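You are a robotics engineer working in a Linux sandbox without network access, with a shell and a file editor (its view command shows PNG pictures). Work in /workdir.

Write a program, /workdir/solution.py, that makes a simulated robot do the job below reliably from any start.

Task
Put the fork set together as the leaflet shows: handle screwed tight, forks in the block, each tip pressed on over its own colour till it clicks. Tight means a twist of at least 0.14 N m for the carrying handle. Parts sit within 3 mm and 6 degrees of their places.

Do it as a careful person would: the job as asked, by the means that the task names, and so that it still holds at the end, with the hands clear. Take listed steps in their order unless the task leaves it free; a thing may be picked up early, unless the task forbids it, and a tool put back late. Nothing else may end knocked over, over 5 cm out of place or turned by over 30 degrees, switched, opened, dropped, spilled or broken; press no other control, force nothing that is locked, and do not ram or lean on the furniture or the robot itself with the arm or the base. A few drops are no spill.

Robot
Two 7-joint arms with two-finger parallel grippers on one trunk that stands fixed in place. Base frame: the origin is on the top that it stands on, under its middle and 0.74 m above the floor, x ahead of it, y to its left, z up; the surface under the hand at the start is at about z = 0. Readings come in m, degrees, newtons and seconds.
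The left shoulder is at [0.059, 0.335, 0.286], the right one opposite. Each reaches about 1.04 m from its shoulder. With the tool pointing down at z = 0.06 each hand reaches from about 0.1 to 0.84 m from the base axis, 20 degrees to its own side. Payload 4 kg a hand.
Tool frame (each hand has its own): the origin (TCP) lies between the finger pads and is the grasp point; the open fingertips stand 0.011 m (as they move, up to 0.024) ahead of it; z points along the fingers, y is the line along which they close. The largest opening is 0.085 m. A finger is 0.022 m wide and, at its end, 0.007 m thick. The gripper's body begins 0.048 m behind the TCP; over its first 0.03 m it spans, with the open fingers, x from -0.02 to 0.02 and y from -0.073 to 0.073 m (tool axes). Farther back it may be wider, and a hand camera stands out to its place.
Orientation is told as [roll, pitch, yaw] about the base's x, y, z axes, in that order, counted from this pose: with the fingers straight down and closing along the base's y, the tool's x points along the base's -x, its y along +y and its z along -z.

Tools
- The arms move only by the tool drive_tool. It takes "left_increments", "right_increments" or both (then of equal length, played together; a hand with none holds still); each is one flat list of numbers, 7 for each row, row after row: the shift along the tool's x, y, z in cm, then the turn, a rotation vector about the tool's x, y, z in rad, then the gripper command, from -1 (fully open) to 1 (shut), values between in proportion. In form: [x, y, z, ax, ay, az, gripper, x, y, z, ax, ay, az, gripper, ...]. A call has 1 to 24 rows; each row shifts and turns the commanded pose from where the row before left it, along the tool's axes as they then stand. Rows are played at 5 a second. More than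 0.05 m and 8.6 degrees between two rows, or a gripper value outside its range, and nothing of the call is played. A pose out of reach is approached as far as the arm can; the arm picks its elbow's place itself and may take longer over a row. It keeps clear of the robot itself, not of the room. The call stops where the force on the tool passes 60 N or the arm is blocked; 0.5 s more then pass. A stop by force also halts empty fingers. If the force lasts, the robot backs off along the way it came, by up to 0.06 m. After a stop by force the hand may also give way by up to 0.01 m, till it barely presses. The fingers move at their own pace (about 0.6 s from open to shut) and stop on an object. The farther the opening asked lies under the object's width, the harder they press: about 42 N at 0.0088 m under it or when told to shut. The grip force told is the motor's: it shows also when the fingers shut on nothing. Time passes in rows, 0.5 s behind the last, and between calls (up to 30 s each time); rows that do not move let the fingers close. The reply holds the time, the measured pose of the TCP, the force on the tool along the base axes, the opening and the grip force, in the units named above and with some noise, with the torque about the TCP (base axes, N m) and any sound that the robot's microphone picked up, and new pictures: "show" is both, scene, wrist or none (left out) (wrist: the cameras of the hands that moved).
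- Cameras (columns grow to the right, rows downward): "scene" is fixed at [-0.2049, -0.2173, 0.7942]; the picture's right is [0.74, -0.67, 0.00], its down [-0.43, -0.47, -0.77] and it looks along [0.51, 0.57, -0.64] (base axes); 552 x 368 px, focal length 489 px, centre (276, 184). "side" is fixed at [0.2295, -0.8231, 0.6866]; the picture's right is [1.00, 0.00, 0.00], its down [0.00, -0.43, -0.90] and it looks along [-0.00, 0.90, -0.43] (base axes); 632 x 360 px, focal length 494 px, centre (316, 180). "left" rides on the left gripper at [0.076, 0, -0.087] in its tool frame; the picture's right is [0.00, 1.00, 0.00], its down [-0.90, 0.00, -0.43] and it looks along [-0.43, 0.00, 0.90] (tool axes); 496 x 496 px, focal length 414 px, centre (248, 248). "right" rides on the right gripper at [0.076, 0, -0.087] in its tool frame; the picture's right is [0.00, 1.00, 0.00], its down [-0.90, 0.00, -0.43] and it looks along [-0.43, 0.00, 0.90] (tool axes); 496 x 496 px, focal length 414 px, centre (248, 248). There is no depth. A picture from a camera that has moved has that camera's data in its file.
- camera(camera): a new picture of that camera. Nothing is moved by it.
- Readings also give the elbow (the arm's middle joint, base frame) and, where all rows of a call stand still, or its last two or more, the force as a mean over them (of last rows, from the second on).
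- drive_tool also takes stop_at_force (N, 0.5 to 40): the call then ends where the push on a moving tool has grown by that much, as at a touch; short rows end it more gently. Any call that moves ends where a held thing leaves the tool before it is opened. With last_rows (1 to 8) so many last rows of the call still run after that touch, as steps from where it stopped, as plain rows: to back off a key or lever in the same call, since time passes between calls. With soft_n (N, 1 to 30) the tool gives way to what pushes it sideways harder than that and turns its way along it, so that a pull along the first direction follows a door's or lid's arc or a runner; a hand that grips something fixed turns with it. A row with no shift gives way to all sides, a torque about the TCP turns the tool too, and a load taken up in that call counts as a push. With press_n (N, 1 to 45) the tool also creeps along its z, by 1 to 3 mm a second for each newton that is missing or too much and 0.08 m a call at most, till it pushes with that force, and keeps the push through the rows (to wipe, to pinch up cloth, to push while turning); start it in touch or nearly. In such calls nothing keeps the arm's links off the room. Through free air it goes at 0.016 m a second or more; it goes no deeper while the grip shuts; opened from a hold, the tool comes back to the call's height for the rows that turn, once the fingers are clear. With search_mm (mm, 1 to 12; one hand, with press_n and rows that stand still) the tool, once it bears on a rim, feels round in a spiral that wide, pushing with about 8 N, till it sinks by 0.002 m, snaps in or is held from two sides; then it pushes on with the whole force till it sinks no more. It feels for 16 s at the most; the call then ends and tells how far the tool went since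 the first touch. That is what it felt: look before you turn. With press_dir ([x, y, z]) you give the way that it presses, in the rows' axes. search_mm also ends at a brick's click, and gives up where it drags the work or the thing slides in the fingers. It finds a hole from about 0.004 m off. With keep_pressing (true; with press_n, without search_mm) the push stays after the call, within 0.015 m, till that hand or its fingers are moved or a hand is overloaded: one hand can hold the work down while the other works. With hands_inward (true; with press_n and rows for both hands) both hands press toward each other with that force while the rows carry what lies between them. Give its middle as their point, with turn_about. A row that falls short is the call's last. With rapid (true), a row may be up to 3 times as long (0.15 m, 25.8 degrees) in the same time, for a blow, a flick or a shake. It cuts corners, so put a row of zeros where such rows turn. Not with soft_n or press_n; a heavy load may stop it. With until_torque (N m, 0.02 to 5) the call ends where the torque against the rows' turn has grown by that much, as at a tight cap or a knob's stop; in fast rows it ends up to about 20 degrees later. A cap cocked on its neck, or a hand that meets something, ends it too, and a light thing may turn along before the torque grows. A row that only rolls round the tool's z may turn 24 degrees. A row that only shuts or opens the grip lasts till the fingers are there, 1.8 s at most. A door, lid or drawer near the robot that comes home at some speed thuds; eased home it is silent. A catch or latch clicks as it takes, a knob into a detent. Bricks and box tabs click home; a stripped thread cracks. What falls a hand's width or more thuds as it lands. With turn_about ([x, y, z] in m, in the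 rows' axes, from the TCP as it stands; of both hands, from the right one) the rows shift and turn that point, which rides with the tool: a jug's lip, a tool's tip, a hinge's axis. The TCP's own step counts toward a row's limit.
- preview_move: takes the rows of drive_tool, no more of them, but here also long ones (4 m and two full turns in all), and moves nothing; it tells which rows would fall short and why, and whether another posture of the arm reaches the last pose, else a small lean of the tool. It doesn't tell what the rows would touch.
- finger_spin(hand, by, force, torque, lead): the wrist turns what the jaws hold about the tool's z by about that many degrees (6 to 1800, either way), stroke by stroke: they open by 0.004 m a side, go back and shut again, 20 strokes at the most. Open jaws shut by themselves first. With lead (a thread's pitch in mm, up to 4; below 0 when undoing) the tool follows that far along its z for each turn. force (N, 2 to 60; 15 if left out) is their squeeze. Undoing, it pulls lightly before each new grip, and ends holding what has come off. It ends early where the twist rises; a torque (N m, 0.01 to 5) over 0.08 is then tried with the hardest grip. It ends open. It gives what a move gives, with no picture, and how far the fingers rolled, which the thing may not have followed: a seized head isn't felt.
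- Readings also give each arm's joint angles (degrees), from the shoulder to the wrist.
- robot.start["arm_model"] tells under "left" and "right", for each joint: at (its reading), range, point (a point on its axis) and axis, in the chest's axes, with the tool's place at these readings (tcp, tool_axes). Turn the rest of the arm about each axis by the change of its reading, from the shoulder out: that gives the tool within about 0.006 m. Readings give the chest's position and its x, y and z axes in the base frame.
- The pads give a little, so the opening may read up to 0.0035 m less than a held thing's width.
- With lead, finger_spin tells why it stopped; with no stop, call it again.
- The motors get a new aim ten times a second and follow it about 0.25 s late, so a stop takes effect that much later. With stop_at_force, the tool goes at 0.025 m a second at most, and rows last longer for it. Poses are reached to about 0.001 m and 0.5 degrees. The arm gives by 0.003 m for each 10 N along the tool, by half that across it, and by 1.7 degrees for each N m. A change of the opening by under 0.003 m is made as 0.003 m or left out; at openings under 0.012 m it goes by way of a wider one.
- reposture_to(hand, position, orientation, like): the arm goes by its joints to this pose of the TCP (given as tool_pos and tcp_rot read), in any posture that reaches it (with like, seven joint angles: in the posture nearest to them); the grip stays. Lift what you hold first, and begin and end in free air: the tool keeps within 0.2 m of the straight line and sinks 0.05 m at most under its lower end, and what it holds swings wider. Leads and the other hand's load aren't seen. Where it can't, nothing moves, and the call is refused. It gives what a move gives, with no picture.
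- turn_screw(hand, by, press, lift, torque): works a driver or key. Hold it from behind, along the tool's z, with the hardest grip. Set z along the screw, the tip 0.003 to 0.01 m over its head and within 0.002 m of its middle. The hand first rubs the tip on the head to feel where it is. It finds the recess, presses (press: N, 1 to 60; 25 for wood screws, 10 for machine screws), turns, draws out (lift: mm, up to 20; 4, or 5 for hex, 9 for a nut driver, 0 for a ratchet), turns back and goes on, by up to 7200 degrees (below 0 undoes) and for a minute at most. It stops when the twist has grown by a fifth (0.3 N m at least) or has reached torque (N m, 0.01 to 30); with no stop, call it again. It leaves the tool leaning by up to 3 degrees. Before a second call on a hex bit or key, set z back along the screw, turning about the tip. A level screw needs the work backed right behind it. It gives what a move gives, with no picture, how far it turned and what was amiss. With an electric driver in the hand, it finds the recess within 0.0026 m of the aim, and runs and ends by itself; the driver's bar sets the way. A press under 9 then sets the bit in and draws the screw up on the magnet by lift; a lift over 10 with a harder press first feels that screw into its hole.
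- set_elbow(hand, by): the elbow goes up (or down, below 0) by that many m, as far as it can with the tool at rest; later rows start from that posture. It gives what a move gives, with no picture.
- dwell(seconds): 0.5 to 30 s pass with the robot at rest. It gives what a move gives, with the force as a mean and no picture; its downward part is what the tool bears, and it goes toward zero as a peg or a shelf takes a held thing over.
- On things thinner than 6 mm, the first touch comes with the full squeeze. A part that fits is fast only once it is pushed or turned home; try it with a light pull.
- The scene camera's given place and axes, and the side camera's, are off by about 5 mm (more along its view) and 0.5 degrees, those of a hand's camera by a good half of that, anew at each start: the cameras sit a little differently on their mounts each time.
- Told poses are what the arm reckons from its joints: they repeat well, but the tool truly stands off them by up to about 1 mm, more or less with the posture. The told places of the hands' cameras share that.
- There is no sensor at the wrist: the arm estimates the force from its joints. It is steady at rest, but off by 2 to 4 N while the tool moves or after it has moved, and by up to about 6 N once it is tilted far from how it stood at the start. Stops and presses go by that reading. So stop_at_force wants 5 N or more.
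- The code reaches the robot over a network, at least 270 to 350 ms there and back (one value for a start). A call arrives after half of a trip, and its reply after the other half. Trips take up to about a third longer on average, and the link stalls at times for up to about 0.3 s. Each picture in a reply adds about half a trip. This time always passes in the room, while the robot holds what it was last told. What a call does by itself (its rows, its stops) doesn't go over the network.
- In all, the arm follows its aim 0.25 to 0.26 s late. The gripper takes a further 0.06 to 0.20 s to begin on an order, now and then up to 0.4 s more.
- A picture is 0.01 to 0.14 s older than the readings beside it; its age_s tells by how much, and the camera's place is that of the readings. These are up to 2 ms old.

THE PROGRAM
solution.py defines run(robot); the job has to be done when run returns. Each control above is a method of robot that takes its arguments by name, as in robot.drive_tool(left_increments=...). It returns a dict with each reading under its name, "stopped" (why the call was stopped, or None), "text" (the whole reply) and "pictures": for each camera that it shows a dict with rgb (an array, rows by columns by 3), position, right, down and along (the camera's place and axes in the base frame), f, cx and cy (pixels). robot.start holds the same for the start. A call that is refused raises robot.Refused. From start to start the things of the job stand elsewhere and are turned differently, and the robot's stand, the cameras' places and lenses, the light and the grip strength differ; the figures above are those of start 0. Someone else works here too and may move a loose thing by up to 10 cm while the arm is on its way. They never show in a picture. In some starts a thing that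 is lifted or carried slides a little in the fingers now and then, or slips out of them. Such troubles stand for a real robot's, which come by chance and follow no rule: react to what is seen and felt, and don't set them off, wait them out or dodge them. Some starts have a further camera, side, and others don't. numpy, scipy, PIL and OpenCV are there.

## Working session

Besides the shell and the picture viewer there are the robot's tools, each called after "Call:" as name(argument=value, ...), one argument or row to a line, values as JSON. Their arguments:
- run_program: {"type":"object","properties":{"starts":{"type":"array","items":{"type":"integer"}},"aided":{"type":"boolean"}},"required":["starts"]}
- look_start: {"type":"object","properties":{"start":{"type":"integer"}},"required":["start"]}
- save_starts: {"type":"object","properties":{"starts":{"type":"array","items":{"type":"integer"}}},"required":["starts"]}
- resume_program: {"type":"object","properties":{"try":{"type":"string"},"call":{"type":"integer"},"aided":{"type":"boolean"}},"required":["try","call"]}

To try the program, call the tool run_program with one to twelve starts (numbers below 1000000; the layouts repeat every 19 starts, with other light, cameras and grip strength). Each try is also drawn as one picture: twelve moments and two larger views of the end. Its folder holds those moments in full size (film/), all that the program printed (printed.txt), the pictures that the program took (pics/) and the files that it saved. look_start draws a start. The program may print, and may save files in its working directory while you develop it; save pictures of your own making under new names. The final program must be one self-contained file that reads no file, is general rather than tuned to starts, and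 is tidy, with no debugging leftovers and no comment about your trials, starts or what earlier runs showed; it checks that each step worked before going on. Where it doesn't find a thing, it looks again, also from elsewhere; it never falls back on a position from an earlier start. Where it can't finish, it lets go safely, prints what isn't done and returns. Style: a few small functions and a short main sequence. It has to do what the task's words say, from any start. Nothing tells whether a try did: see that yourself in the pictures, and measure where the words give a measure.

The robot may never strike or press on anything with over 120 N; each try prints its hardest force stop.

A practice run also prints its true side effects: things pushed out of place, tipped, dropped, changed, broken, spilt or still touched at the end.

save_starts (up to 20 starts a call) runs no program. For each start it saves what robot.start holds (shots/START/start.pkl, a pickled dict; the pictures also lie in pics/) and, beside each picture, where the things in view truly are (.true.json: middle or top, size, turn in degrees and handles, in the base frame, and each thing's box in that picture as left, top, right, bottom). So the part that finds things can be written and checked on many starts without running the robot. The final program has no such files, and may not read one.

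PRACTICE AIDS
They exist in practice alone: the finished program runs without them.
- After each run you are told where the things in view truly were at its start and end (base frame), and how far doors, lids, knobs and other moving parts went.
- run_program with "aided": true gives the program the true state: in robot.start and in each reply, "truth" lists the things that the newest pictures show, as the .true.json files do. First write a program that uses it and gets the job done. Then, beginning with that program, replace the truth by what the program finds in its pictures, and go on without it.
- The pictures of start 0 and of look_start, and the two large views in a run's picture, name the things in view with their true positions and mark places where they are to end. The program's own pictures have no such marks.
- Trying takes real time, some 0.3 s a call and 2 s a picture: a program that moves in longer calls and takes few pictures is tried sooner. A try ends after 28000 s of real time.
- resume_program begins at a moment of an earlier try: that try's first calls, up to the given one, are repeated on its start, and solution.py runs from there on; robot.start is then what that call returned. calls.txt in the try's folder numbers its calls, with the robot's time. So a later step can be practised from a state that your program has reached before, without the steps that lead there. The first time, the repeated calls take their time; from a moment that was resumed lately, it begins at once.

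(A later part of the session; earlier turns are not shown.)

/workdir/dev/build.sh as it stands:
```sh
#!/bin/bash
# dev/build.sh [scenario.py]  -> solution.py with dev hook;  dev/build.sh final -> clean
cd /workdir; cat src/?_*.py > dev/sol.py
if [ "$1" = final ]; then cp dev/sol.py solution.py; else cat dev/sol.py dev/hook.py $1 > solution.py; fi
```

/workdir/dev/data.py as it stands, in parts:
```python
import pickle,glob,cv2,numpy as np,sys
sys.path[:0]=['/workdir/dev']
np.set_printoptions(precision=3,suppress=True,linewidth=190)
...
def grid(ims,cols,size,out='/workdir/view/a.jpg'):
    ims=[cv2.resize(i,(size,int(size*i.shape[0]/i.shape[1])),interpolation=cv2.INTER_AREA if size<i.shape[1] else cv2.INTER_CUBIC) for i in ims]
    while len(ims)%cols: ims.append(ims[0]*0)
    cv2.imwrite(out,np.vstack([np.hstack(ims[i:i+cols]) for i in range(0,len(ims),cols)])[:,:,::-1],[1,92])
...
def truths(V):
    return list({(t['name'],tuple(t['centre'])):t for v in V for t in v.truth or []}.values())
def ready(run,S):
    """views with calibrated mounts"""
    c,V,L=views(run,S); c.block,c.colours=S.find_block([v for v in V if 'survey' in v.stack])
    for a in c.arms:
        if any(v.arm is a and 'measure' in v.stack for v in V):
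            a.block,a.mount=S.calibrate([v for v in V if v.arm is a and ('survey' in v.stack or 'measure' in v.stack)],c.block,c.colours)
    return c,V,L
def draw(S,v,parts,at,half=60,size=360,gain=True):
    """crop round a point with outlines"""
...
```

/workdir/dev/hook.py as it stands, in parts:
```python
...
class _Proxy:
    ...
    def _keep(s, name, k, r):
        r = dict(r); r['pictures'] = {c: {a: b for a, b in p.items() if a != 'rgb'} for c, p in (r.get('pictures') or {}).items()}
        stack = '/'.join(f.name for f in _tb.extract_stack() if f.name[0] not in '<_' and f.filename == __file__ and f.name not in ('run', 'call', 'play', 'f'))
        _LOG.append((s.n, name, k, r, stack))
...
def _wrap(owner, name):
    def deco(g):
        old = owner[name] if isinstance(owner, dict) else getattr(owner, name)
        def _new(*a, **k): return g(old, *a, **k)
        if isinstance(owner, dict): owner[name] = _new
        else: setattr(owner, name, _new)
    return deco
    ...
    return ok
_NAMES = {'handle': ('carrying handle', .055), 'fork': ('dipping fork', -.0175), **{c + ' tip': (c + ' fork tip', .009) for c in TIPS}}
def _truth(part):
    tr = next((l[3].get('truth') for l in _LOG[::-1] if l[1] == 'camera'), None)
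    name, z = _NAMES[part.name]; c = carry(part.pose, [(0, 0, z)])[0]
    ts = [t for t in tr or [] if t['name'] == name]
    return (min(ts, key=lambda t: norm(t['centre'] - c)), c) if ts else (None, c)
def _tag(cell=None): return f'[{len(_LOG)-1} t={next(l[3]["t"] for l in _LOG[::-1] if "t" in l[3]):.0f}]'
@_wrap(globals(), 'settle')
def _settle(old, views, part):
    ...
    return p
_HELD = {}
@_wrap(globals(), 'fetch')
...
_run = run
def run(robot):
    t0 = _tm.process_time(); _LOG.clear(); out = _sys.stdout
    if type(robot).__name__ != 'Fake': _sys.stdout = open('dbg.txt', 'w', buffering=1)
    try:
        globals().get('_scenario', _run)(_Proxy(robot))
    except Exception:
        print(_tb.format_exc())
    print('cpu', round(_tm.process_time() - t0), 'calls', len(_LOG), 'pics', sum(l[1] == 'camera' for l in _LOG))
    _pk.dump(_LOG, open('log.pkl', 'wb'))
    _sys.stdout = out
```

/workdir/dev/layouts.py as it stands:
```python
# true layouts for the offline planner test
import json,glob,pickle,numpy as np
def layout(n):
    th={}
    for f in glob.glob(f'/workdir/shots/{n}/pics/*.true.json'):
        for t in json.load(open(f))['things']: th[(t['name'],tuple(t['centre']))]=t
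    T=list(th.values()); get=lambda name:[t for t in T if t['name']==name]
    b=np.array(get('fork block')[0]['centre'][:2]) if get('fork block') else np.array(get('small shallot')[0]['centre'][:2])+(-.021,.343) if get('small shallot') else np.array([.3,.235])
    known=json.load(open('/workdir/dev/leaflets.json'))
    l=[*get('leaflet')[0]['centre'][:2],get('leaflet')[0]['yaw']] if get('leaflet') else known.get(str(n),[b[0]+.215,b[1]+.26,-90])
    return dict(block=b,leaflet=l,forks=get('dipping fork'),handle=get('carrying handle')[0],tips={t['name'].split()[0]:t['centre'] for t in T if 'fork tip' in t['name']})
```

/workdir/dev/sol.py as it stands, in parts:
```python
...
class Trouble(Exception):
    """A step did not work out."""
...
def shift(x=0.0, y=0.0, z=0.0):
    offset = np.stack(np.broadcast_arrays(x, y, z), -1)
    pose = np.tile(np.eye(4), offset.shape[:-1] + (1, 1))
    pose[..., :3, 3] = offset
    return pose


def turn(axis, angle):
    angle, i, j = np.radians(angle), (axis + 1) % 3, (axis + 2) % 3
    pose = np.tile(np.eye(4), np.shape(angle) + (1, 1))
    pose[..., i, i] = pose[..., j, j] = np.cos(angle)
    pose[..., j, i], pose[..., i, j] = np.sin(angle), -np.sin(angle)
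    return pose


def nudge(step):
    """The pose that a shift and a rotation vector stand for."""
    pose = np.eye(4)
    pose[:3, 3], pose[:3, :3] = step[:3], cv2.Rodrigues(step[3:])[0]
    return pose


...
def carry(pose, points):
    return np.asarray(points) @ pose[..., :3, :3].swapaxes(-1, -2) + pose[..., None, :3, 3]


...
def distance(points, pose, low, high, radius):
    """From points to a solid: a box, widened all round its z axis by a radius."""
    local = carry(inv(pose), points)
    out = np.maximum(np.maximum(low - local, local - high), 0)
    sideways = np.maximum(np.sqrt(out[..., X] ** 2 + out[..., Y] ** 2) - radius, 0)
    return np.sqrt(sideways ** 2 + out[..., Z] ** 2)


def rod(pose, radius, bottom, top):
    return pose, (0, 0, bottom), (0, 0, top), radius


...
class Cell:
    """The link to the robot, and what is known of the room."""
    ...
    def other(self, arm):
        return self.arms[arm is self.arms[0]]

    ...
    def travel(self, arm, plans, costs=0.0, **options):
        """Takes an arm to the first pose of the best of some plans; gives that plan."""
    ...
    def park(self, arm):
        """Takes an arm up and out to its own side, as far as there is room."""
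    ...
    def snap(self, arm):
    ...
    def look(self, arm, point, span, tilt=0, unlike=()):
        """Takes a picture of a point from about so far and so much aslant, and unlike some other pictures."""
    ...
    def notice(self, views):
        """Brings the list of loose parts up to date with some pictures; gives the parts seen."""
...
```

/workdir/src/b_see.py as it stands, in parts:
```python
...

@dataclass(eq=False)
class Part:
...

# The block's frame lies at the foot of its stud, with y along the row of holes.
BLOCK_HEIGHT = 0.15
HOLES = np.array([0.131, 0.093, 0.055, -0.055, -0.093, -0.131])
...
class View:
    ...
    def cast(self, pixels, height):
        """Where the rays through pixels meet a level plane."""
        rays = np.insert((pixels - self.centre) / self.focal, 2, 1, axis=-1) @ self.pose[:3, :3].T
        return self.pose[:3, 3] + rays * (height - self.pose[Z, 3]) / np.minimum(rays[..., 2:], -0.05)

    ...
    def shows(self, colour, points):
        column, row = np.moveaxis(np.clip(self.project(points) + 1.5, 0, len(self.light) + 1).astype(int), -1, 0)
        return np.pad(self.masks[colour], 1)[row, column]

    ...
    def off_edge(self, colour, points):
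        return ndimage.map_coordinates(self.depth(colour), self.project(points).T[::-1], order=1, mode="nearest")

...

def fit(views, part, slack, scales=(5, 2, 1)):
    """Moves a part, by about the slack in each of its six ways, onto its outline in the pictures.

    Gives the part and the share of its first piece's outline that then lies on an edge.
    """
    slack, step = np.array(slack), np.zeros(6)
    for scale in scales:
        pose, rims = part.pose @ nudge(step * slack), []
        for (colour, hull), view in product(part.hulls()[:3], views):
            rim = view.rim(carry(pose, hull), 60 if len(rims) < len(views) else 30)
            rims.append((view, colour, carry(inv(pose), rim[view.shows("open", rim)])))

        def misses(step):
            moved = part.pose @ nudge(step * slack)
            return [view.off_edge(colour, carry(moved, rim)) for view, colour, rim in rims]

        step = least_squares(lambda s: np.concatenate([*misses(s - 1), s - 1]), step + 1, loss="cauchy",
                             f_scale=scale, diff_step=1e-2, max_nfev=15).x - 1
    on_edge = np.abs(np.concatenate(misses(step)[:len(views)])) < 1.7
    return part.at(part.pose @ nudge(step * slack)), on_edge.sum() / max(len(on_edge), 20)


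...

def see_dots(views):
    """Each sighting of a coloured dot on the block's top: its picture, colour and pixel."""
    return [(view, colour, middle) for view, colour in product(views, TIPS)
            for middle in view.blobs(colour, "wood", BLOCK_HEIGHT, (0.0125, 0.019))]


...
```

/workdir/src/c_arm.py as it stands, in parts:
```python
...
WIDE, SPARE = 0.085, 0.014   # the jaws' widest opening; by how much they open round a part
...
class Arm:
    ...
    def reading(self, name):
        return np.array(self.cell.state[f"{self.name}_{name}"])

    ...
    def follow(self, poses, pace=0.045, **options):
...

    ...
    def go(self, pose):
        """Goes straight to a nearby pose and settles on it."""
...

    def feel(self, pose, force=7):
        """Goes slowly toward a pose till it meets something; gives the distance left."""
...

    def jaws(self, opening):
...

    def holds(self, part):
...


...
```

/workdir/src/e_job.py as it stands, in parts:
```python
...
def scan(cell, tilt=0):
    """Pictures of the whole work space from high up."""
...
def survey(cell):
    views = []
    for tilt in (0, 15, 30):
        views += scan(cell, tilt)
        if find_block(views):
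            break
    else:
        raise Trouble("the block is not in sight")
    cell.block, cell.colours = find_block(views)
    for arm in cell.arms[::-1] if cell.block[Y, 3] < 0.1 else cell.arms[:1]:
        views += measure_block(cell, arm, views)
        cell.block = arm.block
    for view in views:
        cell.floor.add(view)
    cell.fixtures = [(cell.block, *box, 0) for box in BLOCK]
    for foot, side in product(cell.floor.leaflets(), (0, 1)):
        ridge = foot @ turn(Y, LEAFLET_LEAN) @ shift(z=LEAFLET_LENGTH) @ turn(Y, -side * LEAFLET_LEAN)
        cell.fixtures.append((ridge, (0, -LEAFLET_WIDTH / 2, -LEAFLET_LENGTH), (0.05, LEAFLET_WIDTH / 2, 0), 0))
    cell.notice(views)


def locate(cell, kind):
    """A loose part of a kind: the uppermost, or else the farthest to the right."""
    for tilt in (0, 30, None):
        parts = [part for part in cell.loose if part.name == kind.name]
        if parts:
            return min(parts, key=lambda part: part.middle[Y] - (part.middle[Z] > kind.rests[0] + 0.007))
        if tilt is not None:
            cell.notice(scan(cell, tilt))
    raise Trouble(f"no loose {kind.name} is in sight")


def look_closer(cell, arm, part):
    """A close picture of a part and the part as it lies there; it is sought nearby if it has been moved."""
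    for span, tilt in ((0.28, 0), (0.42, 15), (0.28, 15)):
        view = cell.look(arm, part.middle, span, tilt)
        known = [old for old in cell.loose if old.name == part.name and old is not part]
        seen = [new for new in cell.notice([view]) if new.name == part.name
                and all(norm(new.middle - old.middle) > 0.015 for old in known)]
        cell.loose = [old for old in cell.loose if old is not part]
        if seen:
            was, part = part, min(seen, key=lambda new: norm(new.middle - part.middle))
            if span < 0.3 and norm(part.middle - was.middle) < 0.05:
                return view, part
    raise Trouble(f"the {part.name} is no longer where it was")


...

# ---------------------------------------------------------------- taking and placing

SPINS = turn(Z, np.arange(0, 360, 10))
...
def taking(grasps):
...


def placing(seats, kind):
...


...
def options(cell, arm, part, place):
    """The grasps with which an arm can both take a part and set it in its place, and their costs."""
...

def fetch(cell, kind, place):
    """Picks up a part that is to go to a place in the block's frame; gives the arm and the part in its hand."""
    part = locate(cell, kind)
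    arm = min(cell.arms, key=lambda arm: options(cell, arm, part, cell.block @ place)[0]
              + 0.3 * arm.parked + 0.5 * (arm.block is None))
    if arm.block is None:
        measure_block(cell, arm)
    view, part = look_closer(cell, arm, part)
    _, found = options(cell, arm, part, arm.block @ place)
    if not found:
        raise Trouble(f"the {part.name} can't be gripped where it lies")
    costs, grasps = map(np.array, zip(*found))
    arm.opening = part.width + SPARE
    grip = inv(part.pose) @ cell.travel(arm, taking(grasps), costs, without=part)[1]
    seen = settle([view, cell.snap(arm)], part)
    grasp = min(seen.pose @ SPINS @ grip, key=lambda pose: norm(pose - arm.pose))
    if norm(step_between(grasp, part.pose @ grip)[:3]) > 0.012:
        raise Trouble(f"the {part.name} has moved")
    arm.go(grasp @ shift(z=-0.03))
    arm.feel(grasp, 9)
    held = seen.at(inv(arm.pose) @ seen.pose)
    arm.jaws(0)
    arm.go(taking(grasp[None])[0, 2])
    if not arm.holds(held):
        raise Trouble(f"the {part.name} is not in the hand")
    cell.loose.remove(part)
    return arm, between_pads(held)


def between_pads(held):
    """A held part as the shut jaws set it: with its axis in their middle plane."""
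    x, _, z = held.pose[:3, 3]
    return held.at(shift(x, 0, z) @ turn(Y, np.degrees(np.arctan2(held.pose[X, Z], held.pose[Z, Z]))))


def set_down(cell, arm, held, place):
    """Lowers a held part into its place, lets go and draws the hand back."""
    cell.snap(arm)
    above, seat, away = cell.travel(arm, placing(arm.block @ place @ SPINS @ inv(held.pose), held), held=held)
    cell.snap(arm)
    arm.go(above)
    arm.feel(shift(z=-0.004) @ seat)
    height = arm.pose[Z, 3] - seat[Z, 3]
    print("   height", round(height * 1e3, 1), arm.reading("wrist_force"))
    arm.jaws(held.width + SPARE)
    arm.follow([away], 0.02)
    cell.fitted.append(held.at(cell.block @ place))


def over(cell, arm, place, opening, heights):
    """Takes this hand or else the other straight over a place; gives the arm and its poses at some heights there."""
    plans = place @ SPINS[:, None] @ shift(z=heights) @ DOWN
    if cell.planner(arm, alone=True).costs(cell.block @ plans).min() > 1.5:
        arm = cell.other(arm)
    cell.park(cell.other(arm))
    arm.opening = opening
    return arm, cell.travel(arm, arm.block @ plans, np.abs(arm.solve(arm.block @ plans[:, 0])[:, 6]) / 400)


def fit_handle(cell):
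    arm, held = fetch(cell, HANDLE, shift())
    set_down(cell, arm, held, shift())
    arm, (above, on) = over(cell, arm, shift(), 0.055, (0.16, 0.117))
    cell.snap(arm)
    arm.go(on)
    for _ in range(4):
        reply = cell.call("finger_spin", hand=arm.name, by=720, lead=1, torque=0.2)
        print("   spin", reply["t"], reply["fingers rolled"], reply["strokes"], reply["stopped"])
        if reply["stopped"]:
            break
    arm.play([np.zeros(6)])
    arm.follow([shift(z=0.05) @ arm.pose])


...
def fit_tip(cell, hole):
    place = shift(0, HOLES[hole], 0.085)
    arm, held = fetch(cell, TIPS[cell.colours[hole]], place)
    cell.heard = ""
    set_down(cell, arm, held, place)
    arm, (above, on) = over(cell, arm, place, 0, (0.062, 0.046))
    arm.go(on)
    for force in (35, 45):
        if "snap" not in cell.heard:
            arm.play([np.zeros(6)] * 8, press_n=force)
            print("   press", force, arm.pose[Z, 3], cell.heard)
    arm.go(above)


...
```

View /workdir/view/a.jpg

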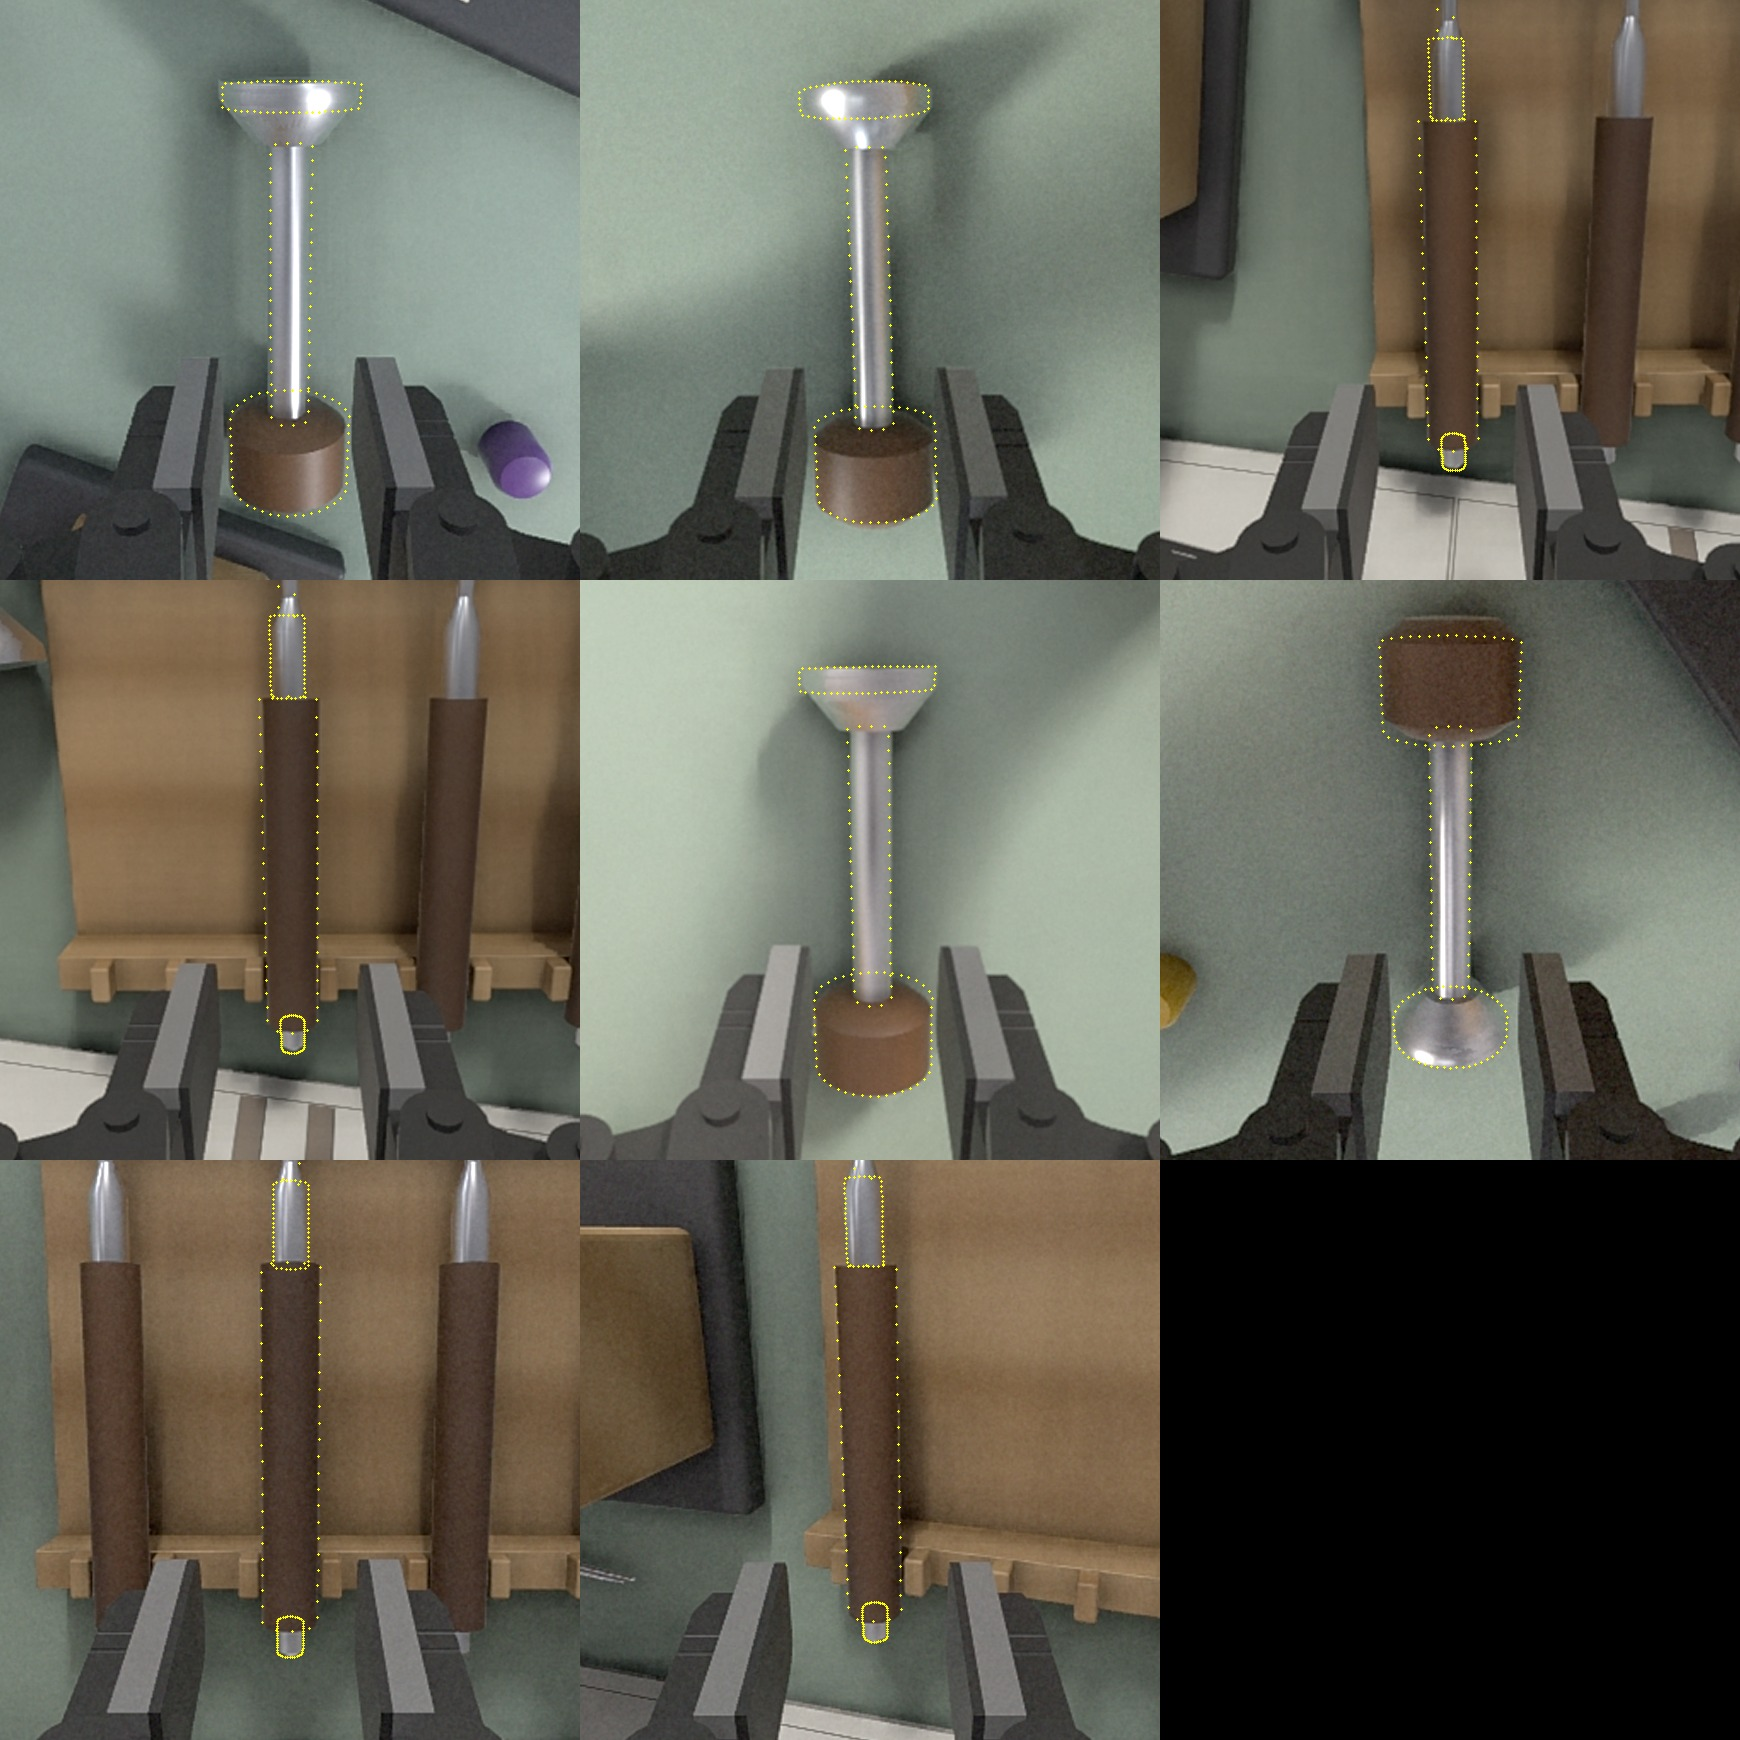

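```bash
cd /workdir && python - <<'E'
p='src/b_see.py'; s=open(p).read()
a=s.index('@dataclass(eq=False)'); b=s.index("# The block's frame lies")
s=s[:a]+'''class Piece:
    """A round piece of one colour, given by rings (height, radius) in millimetres."""

    def __init__(self, colour, *rings):
        heights, radii = np.array(rings).T / 1000
        self.colour, self.radius, self.bottom, self.top = colour, radii.max(), heights.min(), heights.max()
        self.hull = carry(turn(Z, range(0, 360, 15)), shift(radii, 0, heights)[:, :3, 3]).reshape(-1, 3)
        self.axis = np.outer(np.linspace(self.bottom, self.top, 9), (0, 0, 1))


@dataclass(eq=False)
class Part:
    name: str
    pieces: list        # the one that is gripped comes first
    grips: tuple        # heights on its axis, leans of the tool from it and depths in the jaws, the best first
    lead: float         # how far it sinks into its place
    pose: np.ndarray    # as a kind: as it is laid out, at the origin

    @property
    def width(self):
        return 2 * self.pieces[0].radius

    @property
    def middle(self):
        return carry(self.pose, self.pieces[0].axis).mean(0)

    def at(self, pose):
        return replace(self, pose=pose)

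    def solids(self):
        return [rod(self.pose, piece.radius, piece.bottom, piece.top) for piece in self.pieces]

    def spheres(self):
        return np.vstack([np.insert(carry(self.pose, piece.axis), 3, piece.radius, axis=1) for piece in self.pieces])


HANDLE = Part("handle", [Piece("metal", (15, 5), (86, 5)), Piece("wood", (86, 8), (90, 16), (106, 16), (110, 11)),
                         Piece("metal", (0, 16), (4, 16), (15, 7))],
              ((0.05,), (80, 70, 90, 100), (0.013, 0.016, 0.019)), 0.008, shift(-0.05, 0, 0.016) @ turn(Y, 90))
FORK = Part("fork", [Piece("walnut", (0, 6.8), (85, 6.8)), Piece("steel", (-22, 2.5), (-14, 4), (0, 4)),
                     Piece("steel", (85, 3.2), (93, 3.2)), Piece("steel", (-128, 1.8), (-22, 1.8))],
            ((0.05, 0.035, 0.02), (70, 60, 80, 90, 100), (0.01, 0.014, 0.019)), 0.128,
            shift(-0.0425, 0, 0.03) @ turn(Y, 90))
TIPS = {colour: Part(colour + " tip", [Piece(colour, (0, 8.5), (16, 8.5), (18, 6))],
                     ((0.009, 0.012), range(0, 91, 15), (0.018, 0.021)), 0.007, shift())
        for colour in ("red", "yellow", "green", "blue", "white", "purple")}

'''+s[b:]
a=s.index('def fit(views'); b=s.index('def see_dots')
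s=s[:a]+'''LEVEL, FREE = (0.004, 0.004, 0, 0, 0, 0.05), (0.005, 0.005, 0.01, 0.1, 0.1, 0.1)


def fit(views, part, slack, scales=(5, 2, 1)):
    """Moves a part onto its outline in the pictures, by about the slack along and about the base's axes.

    Gives the part and the share of its first piece's outline that then lies on an edge.
    """
    slack, step, pivot = np.array(slack), np.ones(6), shift(*part.middle)

    def moved(step):
        return pivot @ nudge((step - 1) * slack) @ inv(pivot) @ part.pose

    def misses(step):
        pose = moved(step)
        gaps = [view.off_edge(colour, carry(pose, rim)) for view, colour, rim in rims]
        return [gap - np.median([0, *gap]).clip(-1, 1) for gap in gaps]   # blur makes a colour spread or shrink

    for scale in scales:
        pose, rims = moved(step), []
        for piece, view in product(part.pieces[:3], views):
            rim = view.rim(carry(pose, piece.hull), 60 if piece is part.pieces[0] else 30)
            rims.append((view, piece.colour, carry(inv(pose), rim[view.shows("open", rim)])))
        step = least_squares(lambda s: np.concatenate([*misses(s), s - 1]), step, loss="cauchy", f_scale=scale,
                             diff_step=1e-2, max_nfev=15).x
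    on_edge = np.abs(np.concatenate(misses(step)[:len(views)])) < 1.7
    return part.at(moved(step)), on_edge.sum() / max(len(on_edge), 20)


def likeness(view, part, poses):
    """How well the colours on and beside a long part agree with a picture, for many poses (up to 1)."""
    agreement = []
    for piece in part.pieces:
        axis = carry(poses, piece.axis[1:-1])
        side = np.cross(poses[:, None, :3, Z], axis - view.pose[:3, 3])
        side *= (piece.radius + 0.004) / norm(side, axis=-1, keepdims=True)
        beside = view.shows(piece.colour, np.stack([axis + side, axis - side])).mean(0)
        agreement.append((view.shows(piece.colour, axis) * (1 - beside)).mean(1))
    return (np.mean(agreement, axis=0) + np.min(agreement[:2], axis=0)) / 2


def spot_long(view, part):
    """The parts of this long kind that lie in a picture."""
    depth, found = view.depth(part.pieces[0].colour), []
    ridge = np.argwhere((depth > 1) & (depth > ndimage.maximum_filter(depth, 5) - 0.7))
    seeds = view.cast(ridge[:, ::-1], part.middle[Z])
    seeds = seeds[np.abs(2 * depth[tuple(ridge.T)] / view.scale(seeds) / part.width - 0.9) < 0.55]
    seeds = seeds[np.unique(np.round(seeds / 0.004), axis=0, return_index=True)[1]]
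    poses = (shift(*seeds.T[:2])[:, None] @ turn(Z, range(0, 360, 3)) @ part.pose).reshape(-1, 4, 4)
    for piece in part.pieces[1::-1]:
        poses = poses[view.shows(piece.colour, carry(poses, piece.axis[3:7:3])).any(1)]
    scores = likeness(view, part, poses)
    while len(scores) and scores.max() > 0.6:
        found.append(part.at(poses[scores.argmax()]))
        scores[distance(carry(poses, [(0, 0, 0.02), (0, 0, 0.07)]), *found[-1].solids()[0]).max(1) < 0.012] = 0
    return found


def spot(view, part):
    if len(part.pieces) > 1:
        return spot_long(view, part)
    blobs = view.blobs(part.pieces[0].colour, "table", 0.009, (0.012, 0.028))
    return [part.at(shift(*view.cast(middle, 0.009)[:2])) for middle in blobs]


def find(views, part):
    """The loose parts of one kind in some pictures, the surest first."""
    sightings = [seen for view in views for seen in spot(view, part)]
    found = []
    while sightings:
        ends = np.array([carry(seen.pose, part.pieces[0].axis[::8]).ravel() for seen in sightings])
        apart = norm(ends[:, None] - ends, axis=2)
        best = np.minimum(apart, 0.02).sum(1).argmin()
        witnesses = [view for view in views if view.shows("open", sightings[best].middle[None])[0]]
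        seen, share = fit(witnesses, sightings[best], LEVEL, (3, 1.5)) if witnesses else (None, 0)
        found.append((share * np.sum(apart[best] < 0.02), seen))
        sightings = [other for other, gap in zip(sightings, apart[best]) if gap > 0.02]
    return [seen for weight, seen in sorted(found, key=lambda pair: -pair[0]) if weight > 0.3]


'''+s[b:]
open(p,'w').write(s)

p='src/e_job.py'; s=open(p).read()
s=s.replace('''    for arm in cell.arms[::-1] if cell.block[Y, 3] < 0.1 else cell.arms[:1]:''','''    for arm in cell.arms[::-1]:''')
a=s.index('def look_closer'); b=s.index('# ---------------------------------------------------------------- taking and placing')
s=s[:a]+s[b:]
s=s.replace("part.middle[Y] - (part.middle[Z] > kind.rests[0] + 0.007)","part.middle[Y]")
a=s.index('def fetch'); b=s.index('def between_pads')
s=s[:a]+'''def fetch(cell, kind, place):
    """Picks up a part that is to go to a place in the block's frame; gives the arm and the part in its hand."""
    part = locate(cell, kind)
    cell.loose.remove(part)
    choices = [(*options(cell, arm, part, arm.block @ place), arm) for arm in cell.arms]
    for _, found, arm in sorted(choices, key=lambda choice: choice[0] + 0.3 * choice[2].parked):
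        if found:
            try:
                cell.park(cell.other(arm))
                costs, grasps = map(np.array, zip(*found))
                arm.opening = part.width + SPARE
                grip = inv(part.pose) @ cell.travel(arm, taking(grasps), costs)[1]
                break
            except Trouble as trouble:
                print("  ", trouble)
    else:
        raise Trouble(f"the {part.name} can't be gripped where it lies")
    seen, share = fit([cell.snap(arm)], part, LEVEL)
    _settled(seen, share)
    if share < 0.5 or norm(seen.middle - part.middle) > 0.01:
        raise Trouble(f"the {part.name} has moved")
    grasp = min(seen.pose @ SPINS @ grip, key=lambda pose: norm(pose - arm.pose))
    arm.go(grasp @ shift(z=-0.03))
    arm.feel(grasp, 9)
    arm.jaws(0)
    held = seen.at(inv(arm.pose) @ seen.pose)
    arm.go(taking(grasp[None])[0, 2])
    if not arm.holds(held):
        raise Trouble(f"the {part.name} is not in the hand")
    return arm, between_pads(held)


'''+s[b:]
a=s.index('def set_down'); b=s.index('def over')
s=s[:a]+'''def set_down(cell, arm, held, place):
    """Lowers a held part into its place, lets go and draws the hand back."""
    cell.snap(arm)
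    above, seat, away = cell.travel(arm, placing(arm.block @ place @ SPINS @ inv(held.pose), held), held=held)
    cell.snap(arm)
    forward = np.cross(seat[:3, Y], (0, 0, 1))
    for along, across in ((0, 0), (1, 0), (-1, 0), (0, 1), (0, -1), (2, 0), (-2, 0), (3, 0), (-3, 0)):
        offset = shift(*(along * forward + across * seat[:3, Y]) * (0.006 if held.lead > 0.1 else 0.002))
        arm.go(offset @ above)
        arm.feel(shift(z=-0.006) @ offset @ seat)
        height = arm.pose[Z, 3] - seat[Z, 3]
        print("   height", along, across, round(height * 1e3, 1), arm.reading("wrist_force"))
        if not arm.holds(held):
            raise Trouble(f"the {held.name} slipped out of the hand")
        if height < held.lead / 2:
            break
        cell.snap(arm)
        arm.go(offset @ above)
    else:
        raise RuntimeError("not seated")
    arm.jaws(held.width + SPARE)
    arm.follow([offset @ away], 0.02)
    cell.fitted.append(held.at(cell.block @ place))


'''+s[b:]
s=s.replace('''    arm, held = fetch(cell, HANDLE, shift())
    set_down(cell, arm, held, shift())''','''    arm, held = fetch(cell, HANDLE, shift(z=0.004))
    set_down(cell, arm, held, shift(z=0.004))''')
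s=s.replace("shift(0, HOLES[hole], 0.085)","shift(0, HOLES[hole], 0.086)")
a=s.index('def run(robot)')
s=s[:a]+'''def attempt(step, cell, *arguments):
    for _ in range(3):
        try:
            return step(cell, *arguments)
        except Trouble as trouble:
            print("TROUBLE", trouble)
            for arm in cell.arms:
                arm.opening = WIDE if arm.pose[Z, 3] > 0.35 else max(arm.opening, 0.03)
            views = scan(cell)
            cell.loose = []
            cell.notice(views)
    raise RuntimeError("gave up")


def run(robot):
    cell = Cell(robot)
    survey(cell)
    attempt(fit_handle, cell)
    for hole in (2, 1, 0, 3, 4, 5):
        attempt(fit_fork, cell, hole)
    cell.look(cell.arms[0], cell.block[:3, 3] + (0, 0, 0.07), 0.33, 45)
    for hole in range(6):
        attempt(fit_tip, cell, hole)
    cell.look(cell.arms[0], cell.block[:3, 3] + (0, 0, 0.07), 0.33, 45)
    for arm in cell.arms:
        cell.park(arm)
'''
open(p,'w').write(s)
p='dev/hook.py'; s=open(p).read()
a=s.index("@_wrap(globals(), 'settle')"); b=s.index('_HELD = {}')
s=s[:a]+'''def _settled(p, share):
    t, c = _truth(p)
    print(_tag(), 'settle', p.name, c, round(share, 2), t and ('err', ((c - t['centre']) * 1e3).round(1), t['yaw'], t['tilt']))
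'''+s[b:]
s=s.replace("f.filename == __file__","f.filename == _Proxy._keep.__code__.co_filename") if '__file__' in s and False else s
open(p,'w').write(s)
E
dev/build.sh; cat > /tmp/t5.py <<'E'
import sys,time; sys.path[:0]=['/workdir/dev']
from data import *; import sol as S
for run in sys.argv[1:]:
    c,V,L=ready(run,S); V=[v for v in V if 'survey' in v.stack]; T=truths(V); t0=time.time(); print(run,end=' ')
    for part,name,z in [(S.HANDLE,'carrying handle',.055),(S.FORK,'dipping fork',-.0175)]+[(p,k+' fork tip',.009) for k,p in S.TIPS.items()]:
        F=S.find(V,part); tt=np.array([t['centre'] for t in T if t['name']==name]); e=[np.linalg.norm(S.carry(p.pose,[(0,0,z)])-tt,axis=1).min()*1e3 for p in F]
        print(part.name[:3],np.round(e,1),end=' ')
    print(round(time.time()-t0,1))
E
python /tmp/t5.py $(cd runs; ls -d 009* 010*); cat dev/fake.py dev/plan_test.py dev/pt.sh
```

```text
# kinematic stand-in for the robot (pinv tracking on the exact chain)
import pickle, numpy as np, sys
sys.path.insert(0,'/workdir/dev')
exec(open('/workdir/dev/base0.py').read()); exec(open('/workdir/dev/kin0.py').read())
class Fake:
    fake=True
    class Refused(Exception): pass
    def __init__(s,n):
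        s.start=pickle.load(open(f'/workdir/shots/{n}/start.pkl','rb')); s.K={h:Kin(s.start,h) for h in('left','right')}
        s.q={h:np.array(s.start[h+'_joint angles'],float) for h in s.K}; s.gap={h:.085 for h in s.K}; s.t=0; s.worst=99; s.width={h:0 for h in s.K}; s.rep=0
    def reply(s):
        r=dict(stopped=None,t=round(s.t,1),text='')
        for h,k in s.K.items():
            p,R,_,_=k.fk(s.q[h]); r[h+'_tool_pos']=list(p); r[h+'_tcp_rot']=list(Rot.from_matrix(R@DOWN).as_euler('xyz',degrees=True)); r[h+'_joint angles']=list(s.q[h]); r[h+'_finger_gap']=max(s.gap[h],s.width[h]); r[h+'_gripper_force']=0; r[h+'_wrist_force']=[0,0,0]
        return r
    def drive_tool(s,**k):
        for h in s.K:
            if h+'_increments' not in k: continue
            rows=np.reshape(k[h+'_increments'],(-1,7)); assert len(rows)<=24
            p1,R1=s.K[h].fk(s.q[h])[:2]
            for row in rows:
                assert np.linalg.norm(row[:3])<=5 and np.degrees(np.linalg.norm(row[3:6]))<=8.6 and -1<=row[6]<=1,row
                p1=p1+R1@row[:3]/100; R1=R1@Rot.from_rotvec(row[3:6]).as_matrix(); s.gap[h]=(1-row[6])*.0425
                for g in (.5,1,1):
                    p,R,P,A=s.K[h].fk(s.q[h]); e=np.r_[p1-p,Rot.from_matrix(R1@R.T).as_rotvec()]*g
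                    J=np.r_[np.cross(A,p-P).T,A.T]; s.q[h]=s.q[h]+np.degrees(J.T@np.linalg.solve(J@J.T+1e-6*np.eye(6),e))
                s.worst=min(s.worst,s.K[h].margin(s.q[h])); s.t+=max(.2,np.linalg.norm(row[:3])/2.5 if 'stop_at_force' in k else 0)
        s.t+=.9; return s.reply()
    def reposture_to(s,hand,position,orientation,like):
        s.t+=1+np.abs(s.q[hand]-like).max()/20; s.q[hand]=np.array(like); s.rep+=1; return s.reply()
    def camera(s,camera):
        s.t+=.4; p=dict(s.start['pictures'][camera]); p['rgb']=np.zeros((496,496,3),np.uint8)+np.uint8([80,90,80]); return dict(pictures={camera:p})
import sys,time,traceback; sys.path[:0]=['/workdir/dev']
import sol as S, fake, numpy as np
from layouts import layout
from sol import shift,turn,Y,Z
np.set_printoptions(precision=0,suppress=True,linewidth=200)
def setup(n,flip=0):
    L=layout(n); r=fake.Fake(n); c=S.Cell(r); b=L['block']
    c.block=shift(b[0]+.006,b[1],.15); c.colours=list(S.TIPS); c.edges=b+(.335,.505); c.floor.bare[:]=True
    for a in c.arms: a.block=c.block
    feet=[shift(*l[:2])@turn(Z,l[2]+90)@shift(-.0965) for l in (L['leaflet'],[b[0]+.235,b[1]-.655,-90])]
    c.fixtures=[(c.block,*box,0) for box in S.BLOCK]
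    for foot in feet:
      for side in (0,1):
        ridge = foot @ turn(Y, 30) @ shift(z=.306) @ turn(Y, -side * 30); c.fixtures.append((ridge,(0,-.21,-.306),(.05,.21,0),0))
    c.loose=[S.FORK.at(shift(*t['centre'])@turn(Z,t['yaw']+90)@turn(Y,90)@shift(z=.0175)) for t in L['forks']]
    t=L['handle']; c.loose.append(S.HANDLE.at(shift(*t['centre'])@turn(Z,t['yaw']+flip)@turn(Y,90)@shift(z=-.055)))
    c.loose+=[S.TIPS[k].at(shift(*p[:2])) for k,p in L['tips'].items()]
    return r,c
S.Cell.snap=lambda s,a:None
S.look_closer=lambda c,a,p:(c.look(a,p.middle,.28),p)
S.settle=lambda v,p:p
S.Arm.holds=lambda s,p:True
def test(n,flip):
    r,c=setup(n,flip); t0=time.time(); out=[]
    for a in c.arms: c.park(a)
    jobs=[(S.HANDLE,shift())]+[(S.FORK,shift(y=S.HOLES[h])) for h in (2,1,0,3,4,5)]+[(S.TIPS[c.colours[h]],shift(0,S.HOLES[h],.085)) for h in range(6)]
    for kind,place in jobs:
        part=S.locate(c,kind); stage='take'
        try:
            arm,held=S.fetch(c,kind,place); lean=np.degrees(np.arctan2(held.pose[0,2],-held.pose[2,2])); roll=np.degrees(np.arcsin(arm.pose[2,1])); stage='set'
            S.set_down(c,arm,held,place); az=np.degrees(np.arctan2(arm.pose[1,2],arm.pose[0,2])); stage='over'
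            if kind is not S.FORK: S.over(c,arm,place,*((.055,(.16,.117)) if kind is S.HANDLE else (0,(.062,.046))))
            out.append(f'{kind.name[0]}:{arm.name[0].upper()}{lean:.0f}'+(f'/{roll:.0f}@{az:.0f}' if 'tip' not in kind.name else ''))
        except S.Trouble as e:
            out.append(f'{kind.name[0]}:FAIL({stage} {str(e)[-12:]})'); c.loose=[p for p in c.loose if p is not part]; c.fitted.append(kind.at(c.block@place))
    print(n,' '.join(out),f'| t={r.t:.0f} rep={r.rep} lim={r.worst:.0f} cpu={time.time()-t0:.0f}',flush=True)
S.print=lambda *a:None
if __name__=='__main__':
    for a in sys.argv[1:]: test(int(a)%19,180*(int(a)//19))
cd /workdir; dev/build.sh; export OMP_NUM_THREADS=1; echo $@ | tr ' ' '\n' | xargs -P2 -n1 python dev/plan_test.py 2>&1 | grep -v "^  " | sort -ns | sed "s,f:,,g; s,  no free way,,g" | head -45Traceback (most recent call last):
  File "/tmp/t5.py", line 4, in <module>
    c,V,L=ready(run,S); V=[v for v in V if 'survey' in v.stack]; T=truths(V); t0=time.time(); print(run,end=' ')
          ~~~~~^^^^^^^
  File "/workdir/dev/data.py", line 29, in ready
    c,V,L=views(run,S); c.block,c.colours=S.find_block([v for v in V if 'survey' in v.stack])
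                        ^^^^^^^^^^^^^^^^^
TypeError: cannot unpack non-iterable NoneType object
```

```bash
cd /workdir && python /tmp/t5.py $(cd runs; ls -d 010*); python - <<'E'
p='/workdir/dev/plan_test.py'; s=open(p).read()
s=s.replace("S.look_closer=lambda c,a,p:(c.look(a,p.middle,.28),p)\nS.settle=lambda v,p:p\n","S.fit=lambda v,p,*a:(p,1)\nS._settled=lambda *a:0\n")
open(p,'w').write(s)
E
bash dev/pt.sh 0 13
```

```text
010_start0 han [0.8] for [0.4 0.5 0.6 0.3 0.4 0.2 0.4] red [0.8] yel [0.5] gre [0.3] blu [0.3] whi [0.8] pur [0.4] 1.3
010_start1 han [0.9 1. ] for [0.3 1.3 0.3 0.4 1.2 0.6 0.4] red [0.5] yel [0.3] gre [  0.5 460.3] blu [0.4] whi [0.5] pur [0.5] 1.7
010_start11 han [2.5] for [0.9 1.1 0.3 0.5 0.9 0.9 1.  1. ] red [0.3] yel [0.3] gre [  0.3 162.5] blu [0.9] whi [1.8] pur [0.6] 1.7
010_start3 han [  1.1 378.4 497.6] for [0.8 0.2 0.8 0.9 0.5 0.4 0.4 0.5 0.9] red [0.3] yel [0.7] gre [0.5] blu [0.5] whi [1.5] pur [0.7] 2.9
010_start4 han [  0.3 261.6] for [0.2 1.3 1.  1.  1.1 0.6 0.5 1.1 0.8 1.2 1. ] red [0.5] yel [0.5] gre [  0.5 209. ] blu [0.7] whi [  1.4 316.8] pur [0.6] 3.4
010_start5 han [  0.3 477.4] for [0.4 0.7 0.5 0.3 0.8 0.3 1. ] red [0.8] yel [0.7] gre [0.5] blu [0.8] whi [1.3] pur [0.6] 2.2
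010_start6 han [  0.9 258.9 260.9] for [1.2 1.3 0.9 1.2 0.8 1.6 1.2 1.2 1.2 0.8] red [0.1] yel [0.4] gre [0.8] blu [0.6] whi [1.4] pur [0.5] 2.8
010_start8 han [1.5] for [ 0.8  1.3  0.6 11.2  2.5] red [1.] yel [0.7] gre [0.6] blu [0.9] whi [1.1] pur [0.8] 1.4
0 h:R-80/0@120 L-70/-10@-80 L-70/-10@-70 L-70/-10@-60 L-70/-0@60 L-70/-0@50 L-70/10@50 r:L-15 y:R-30 g:R15 b:L-30 w:R15 p:R-15 | t=508 rep=33 lim=10 cpu=16
13 h:L-80/0@10 R-70/-10@-20 R-70/10@-10 R-80/10@-10 L70/0@10 L70/-0@-0 L60/0@-10 r:L0 y:L-0 g:L0 b:L-0 w:L-15 p:L-15 | t=414 rep=10 lim=10 cpu=22
```

```bash
cd /workdir && cat > /tmp/a5.py <<'E'
import sys,time; sys.path[:0]=['/workdir/dev']
from data import *; import sol as S
old=S.fit; rec=[]
def f(views,part,*a):
    p,sh=old(views,part,*a); rec.append((p,sh,views)); return p,sh
S.fit=f
ims=[]
for run in sys.argv[1:]:
    c,V,L=ready(run,S); V=[v for v in V if 'survey' in v.stack]; T=truths(V)
    for part,name,z in [(S.HANDLE,'carrying handle',.055),(S.FORK,'dipping fork',-.0175)]+[(p,k+' fork tip',.009) for k,p in S.TIPS.items()]:
        rec.clear(); F=S.find(V,part); tt=np.array([t['centre'] for t in T if t['name']==name])
        o=[]
        for p,sh,w in rec:
            e=np.linalg.norm(S.carry(p.pose,[(0,0,z)])-tt,axis=1).min()*1e3; o.append(f'{sh:.2f}/{len(w)}'+('*' if e>4 else ''))
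            if e>4 and any(p is q for q in F):
                v=max(w,key=lambda v:old([v],p,(0,)*6,(1,))[1]); ims.append(draw(S,v,[p],p.middle,70,250))
        print(part.name[:3],*o,end=' | ')
    print()
    if run.endswith('t8'): ims+=[cv2.resize(v.rgb,(250,250),interpolation=cv2.INTER_AREA) for v in V[:5]]
grid(ims,6,250)
E
python /tmp/a5.py $(cd runs; ls -d 010*)
```

```text
han 0.55/4 | for 0.80/3 0.77/3 0.83/3 0.84/3 0.66/5 0.65/4 0.83/3 | red 0.88/6 | yel 0.96/4 | gre 1.00/6 | blu 0.90/5 | whi 0.91/5 0.28/6* | pur 0.99/6 | 
han 0.69/7 0.69/7 | for 0.98/3 0.89/4 0.67/5 0.95/3 0.68/4 0.66/6 0.98/2 | red 0.93/8 | yel 0.85/6 | Traceback (most recent call last):
  File "/tmp/a5.py", line 16, in <module>
    v=max(w,key=lambda v:old([v],p,(0,)*6,(1,))[1]); ims.append(draw(S,v,[p],p.middle,70,250))
                                                                ~~~~^^^^^^^^^^^^^^^^^^^^^^^^^
  File "/workdir/dev/data.py", line 40, in draw
    for _,h in p.hulls():
               ^^^^^^^
AttributeError: 'Part' object has no attribute 'hulls'
```

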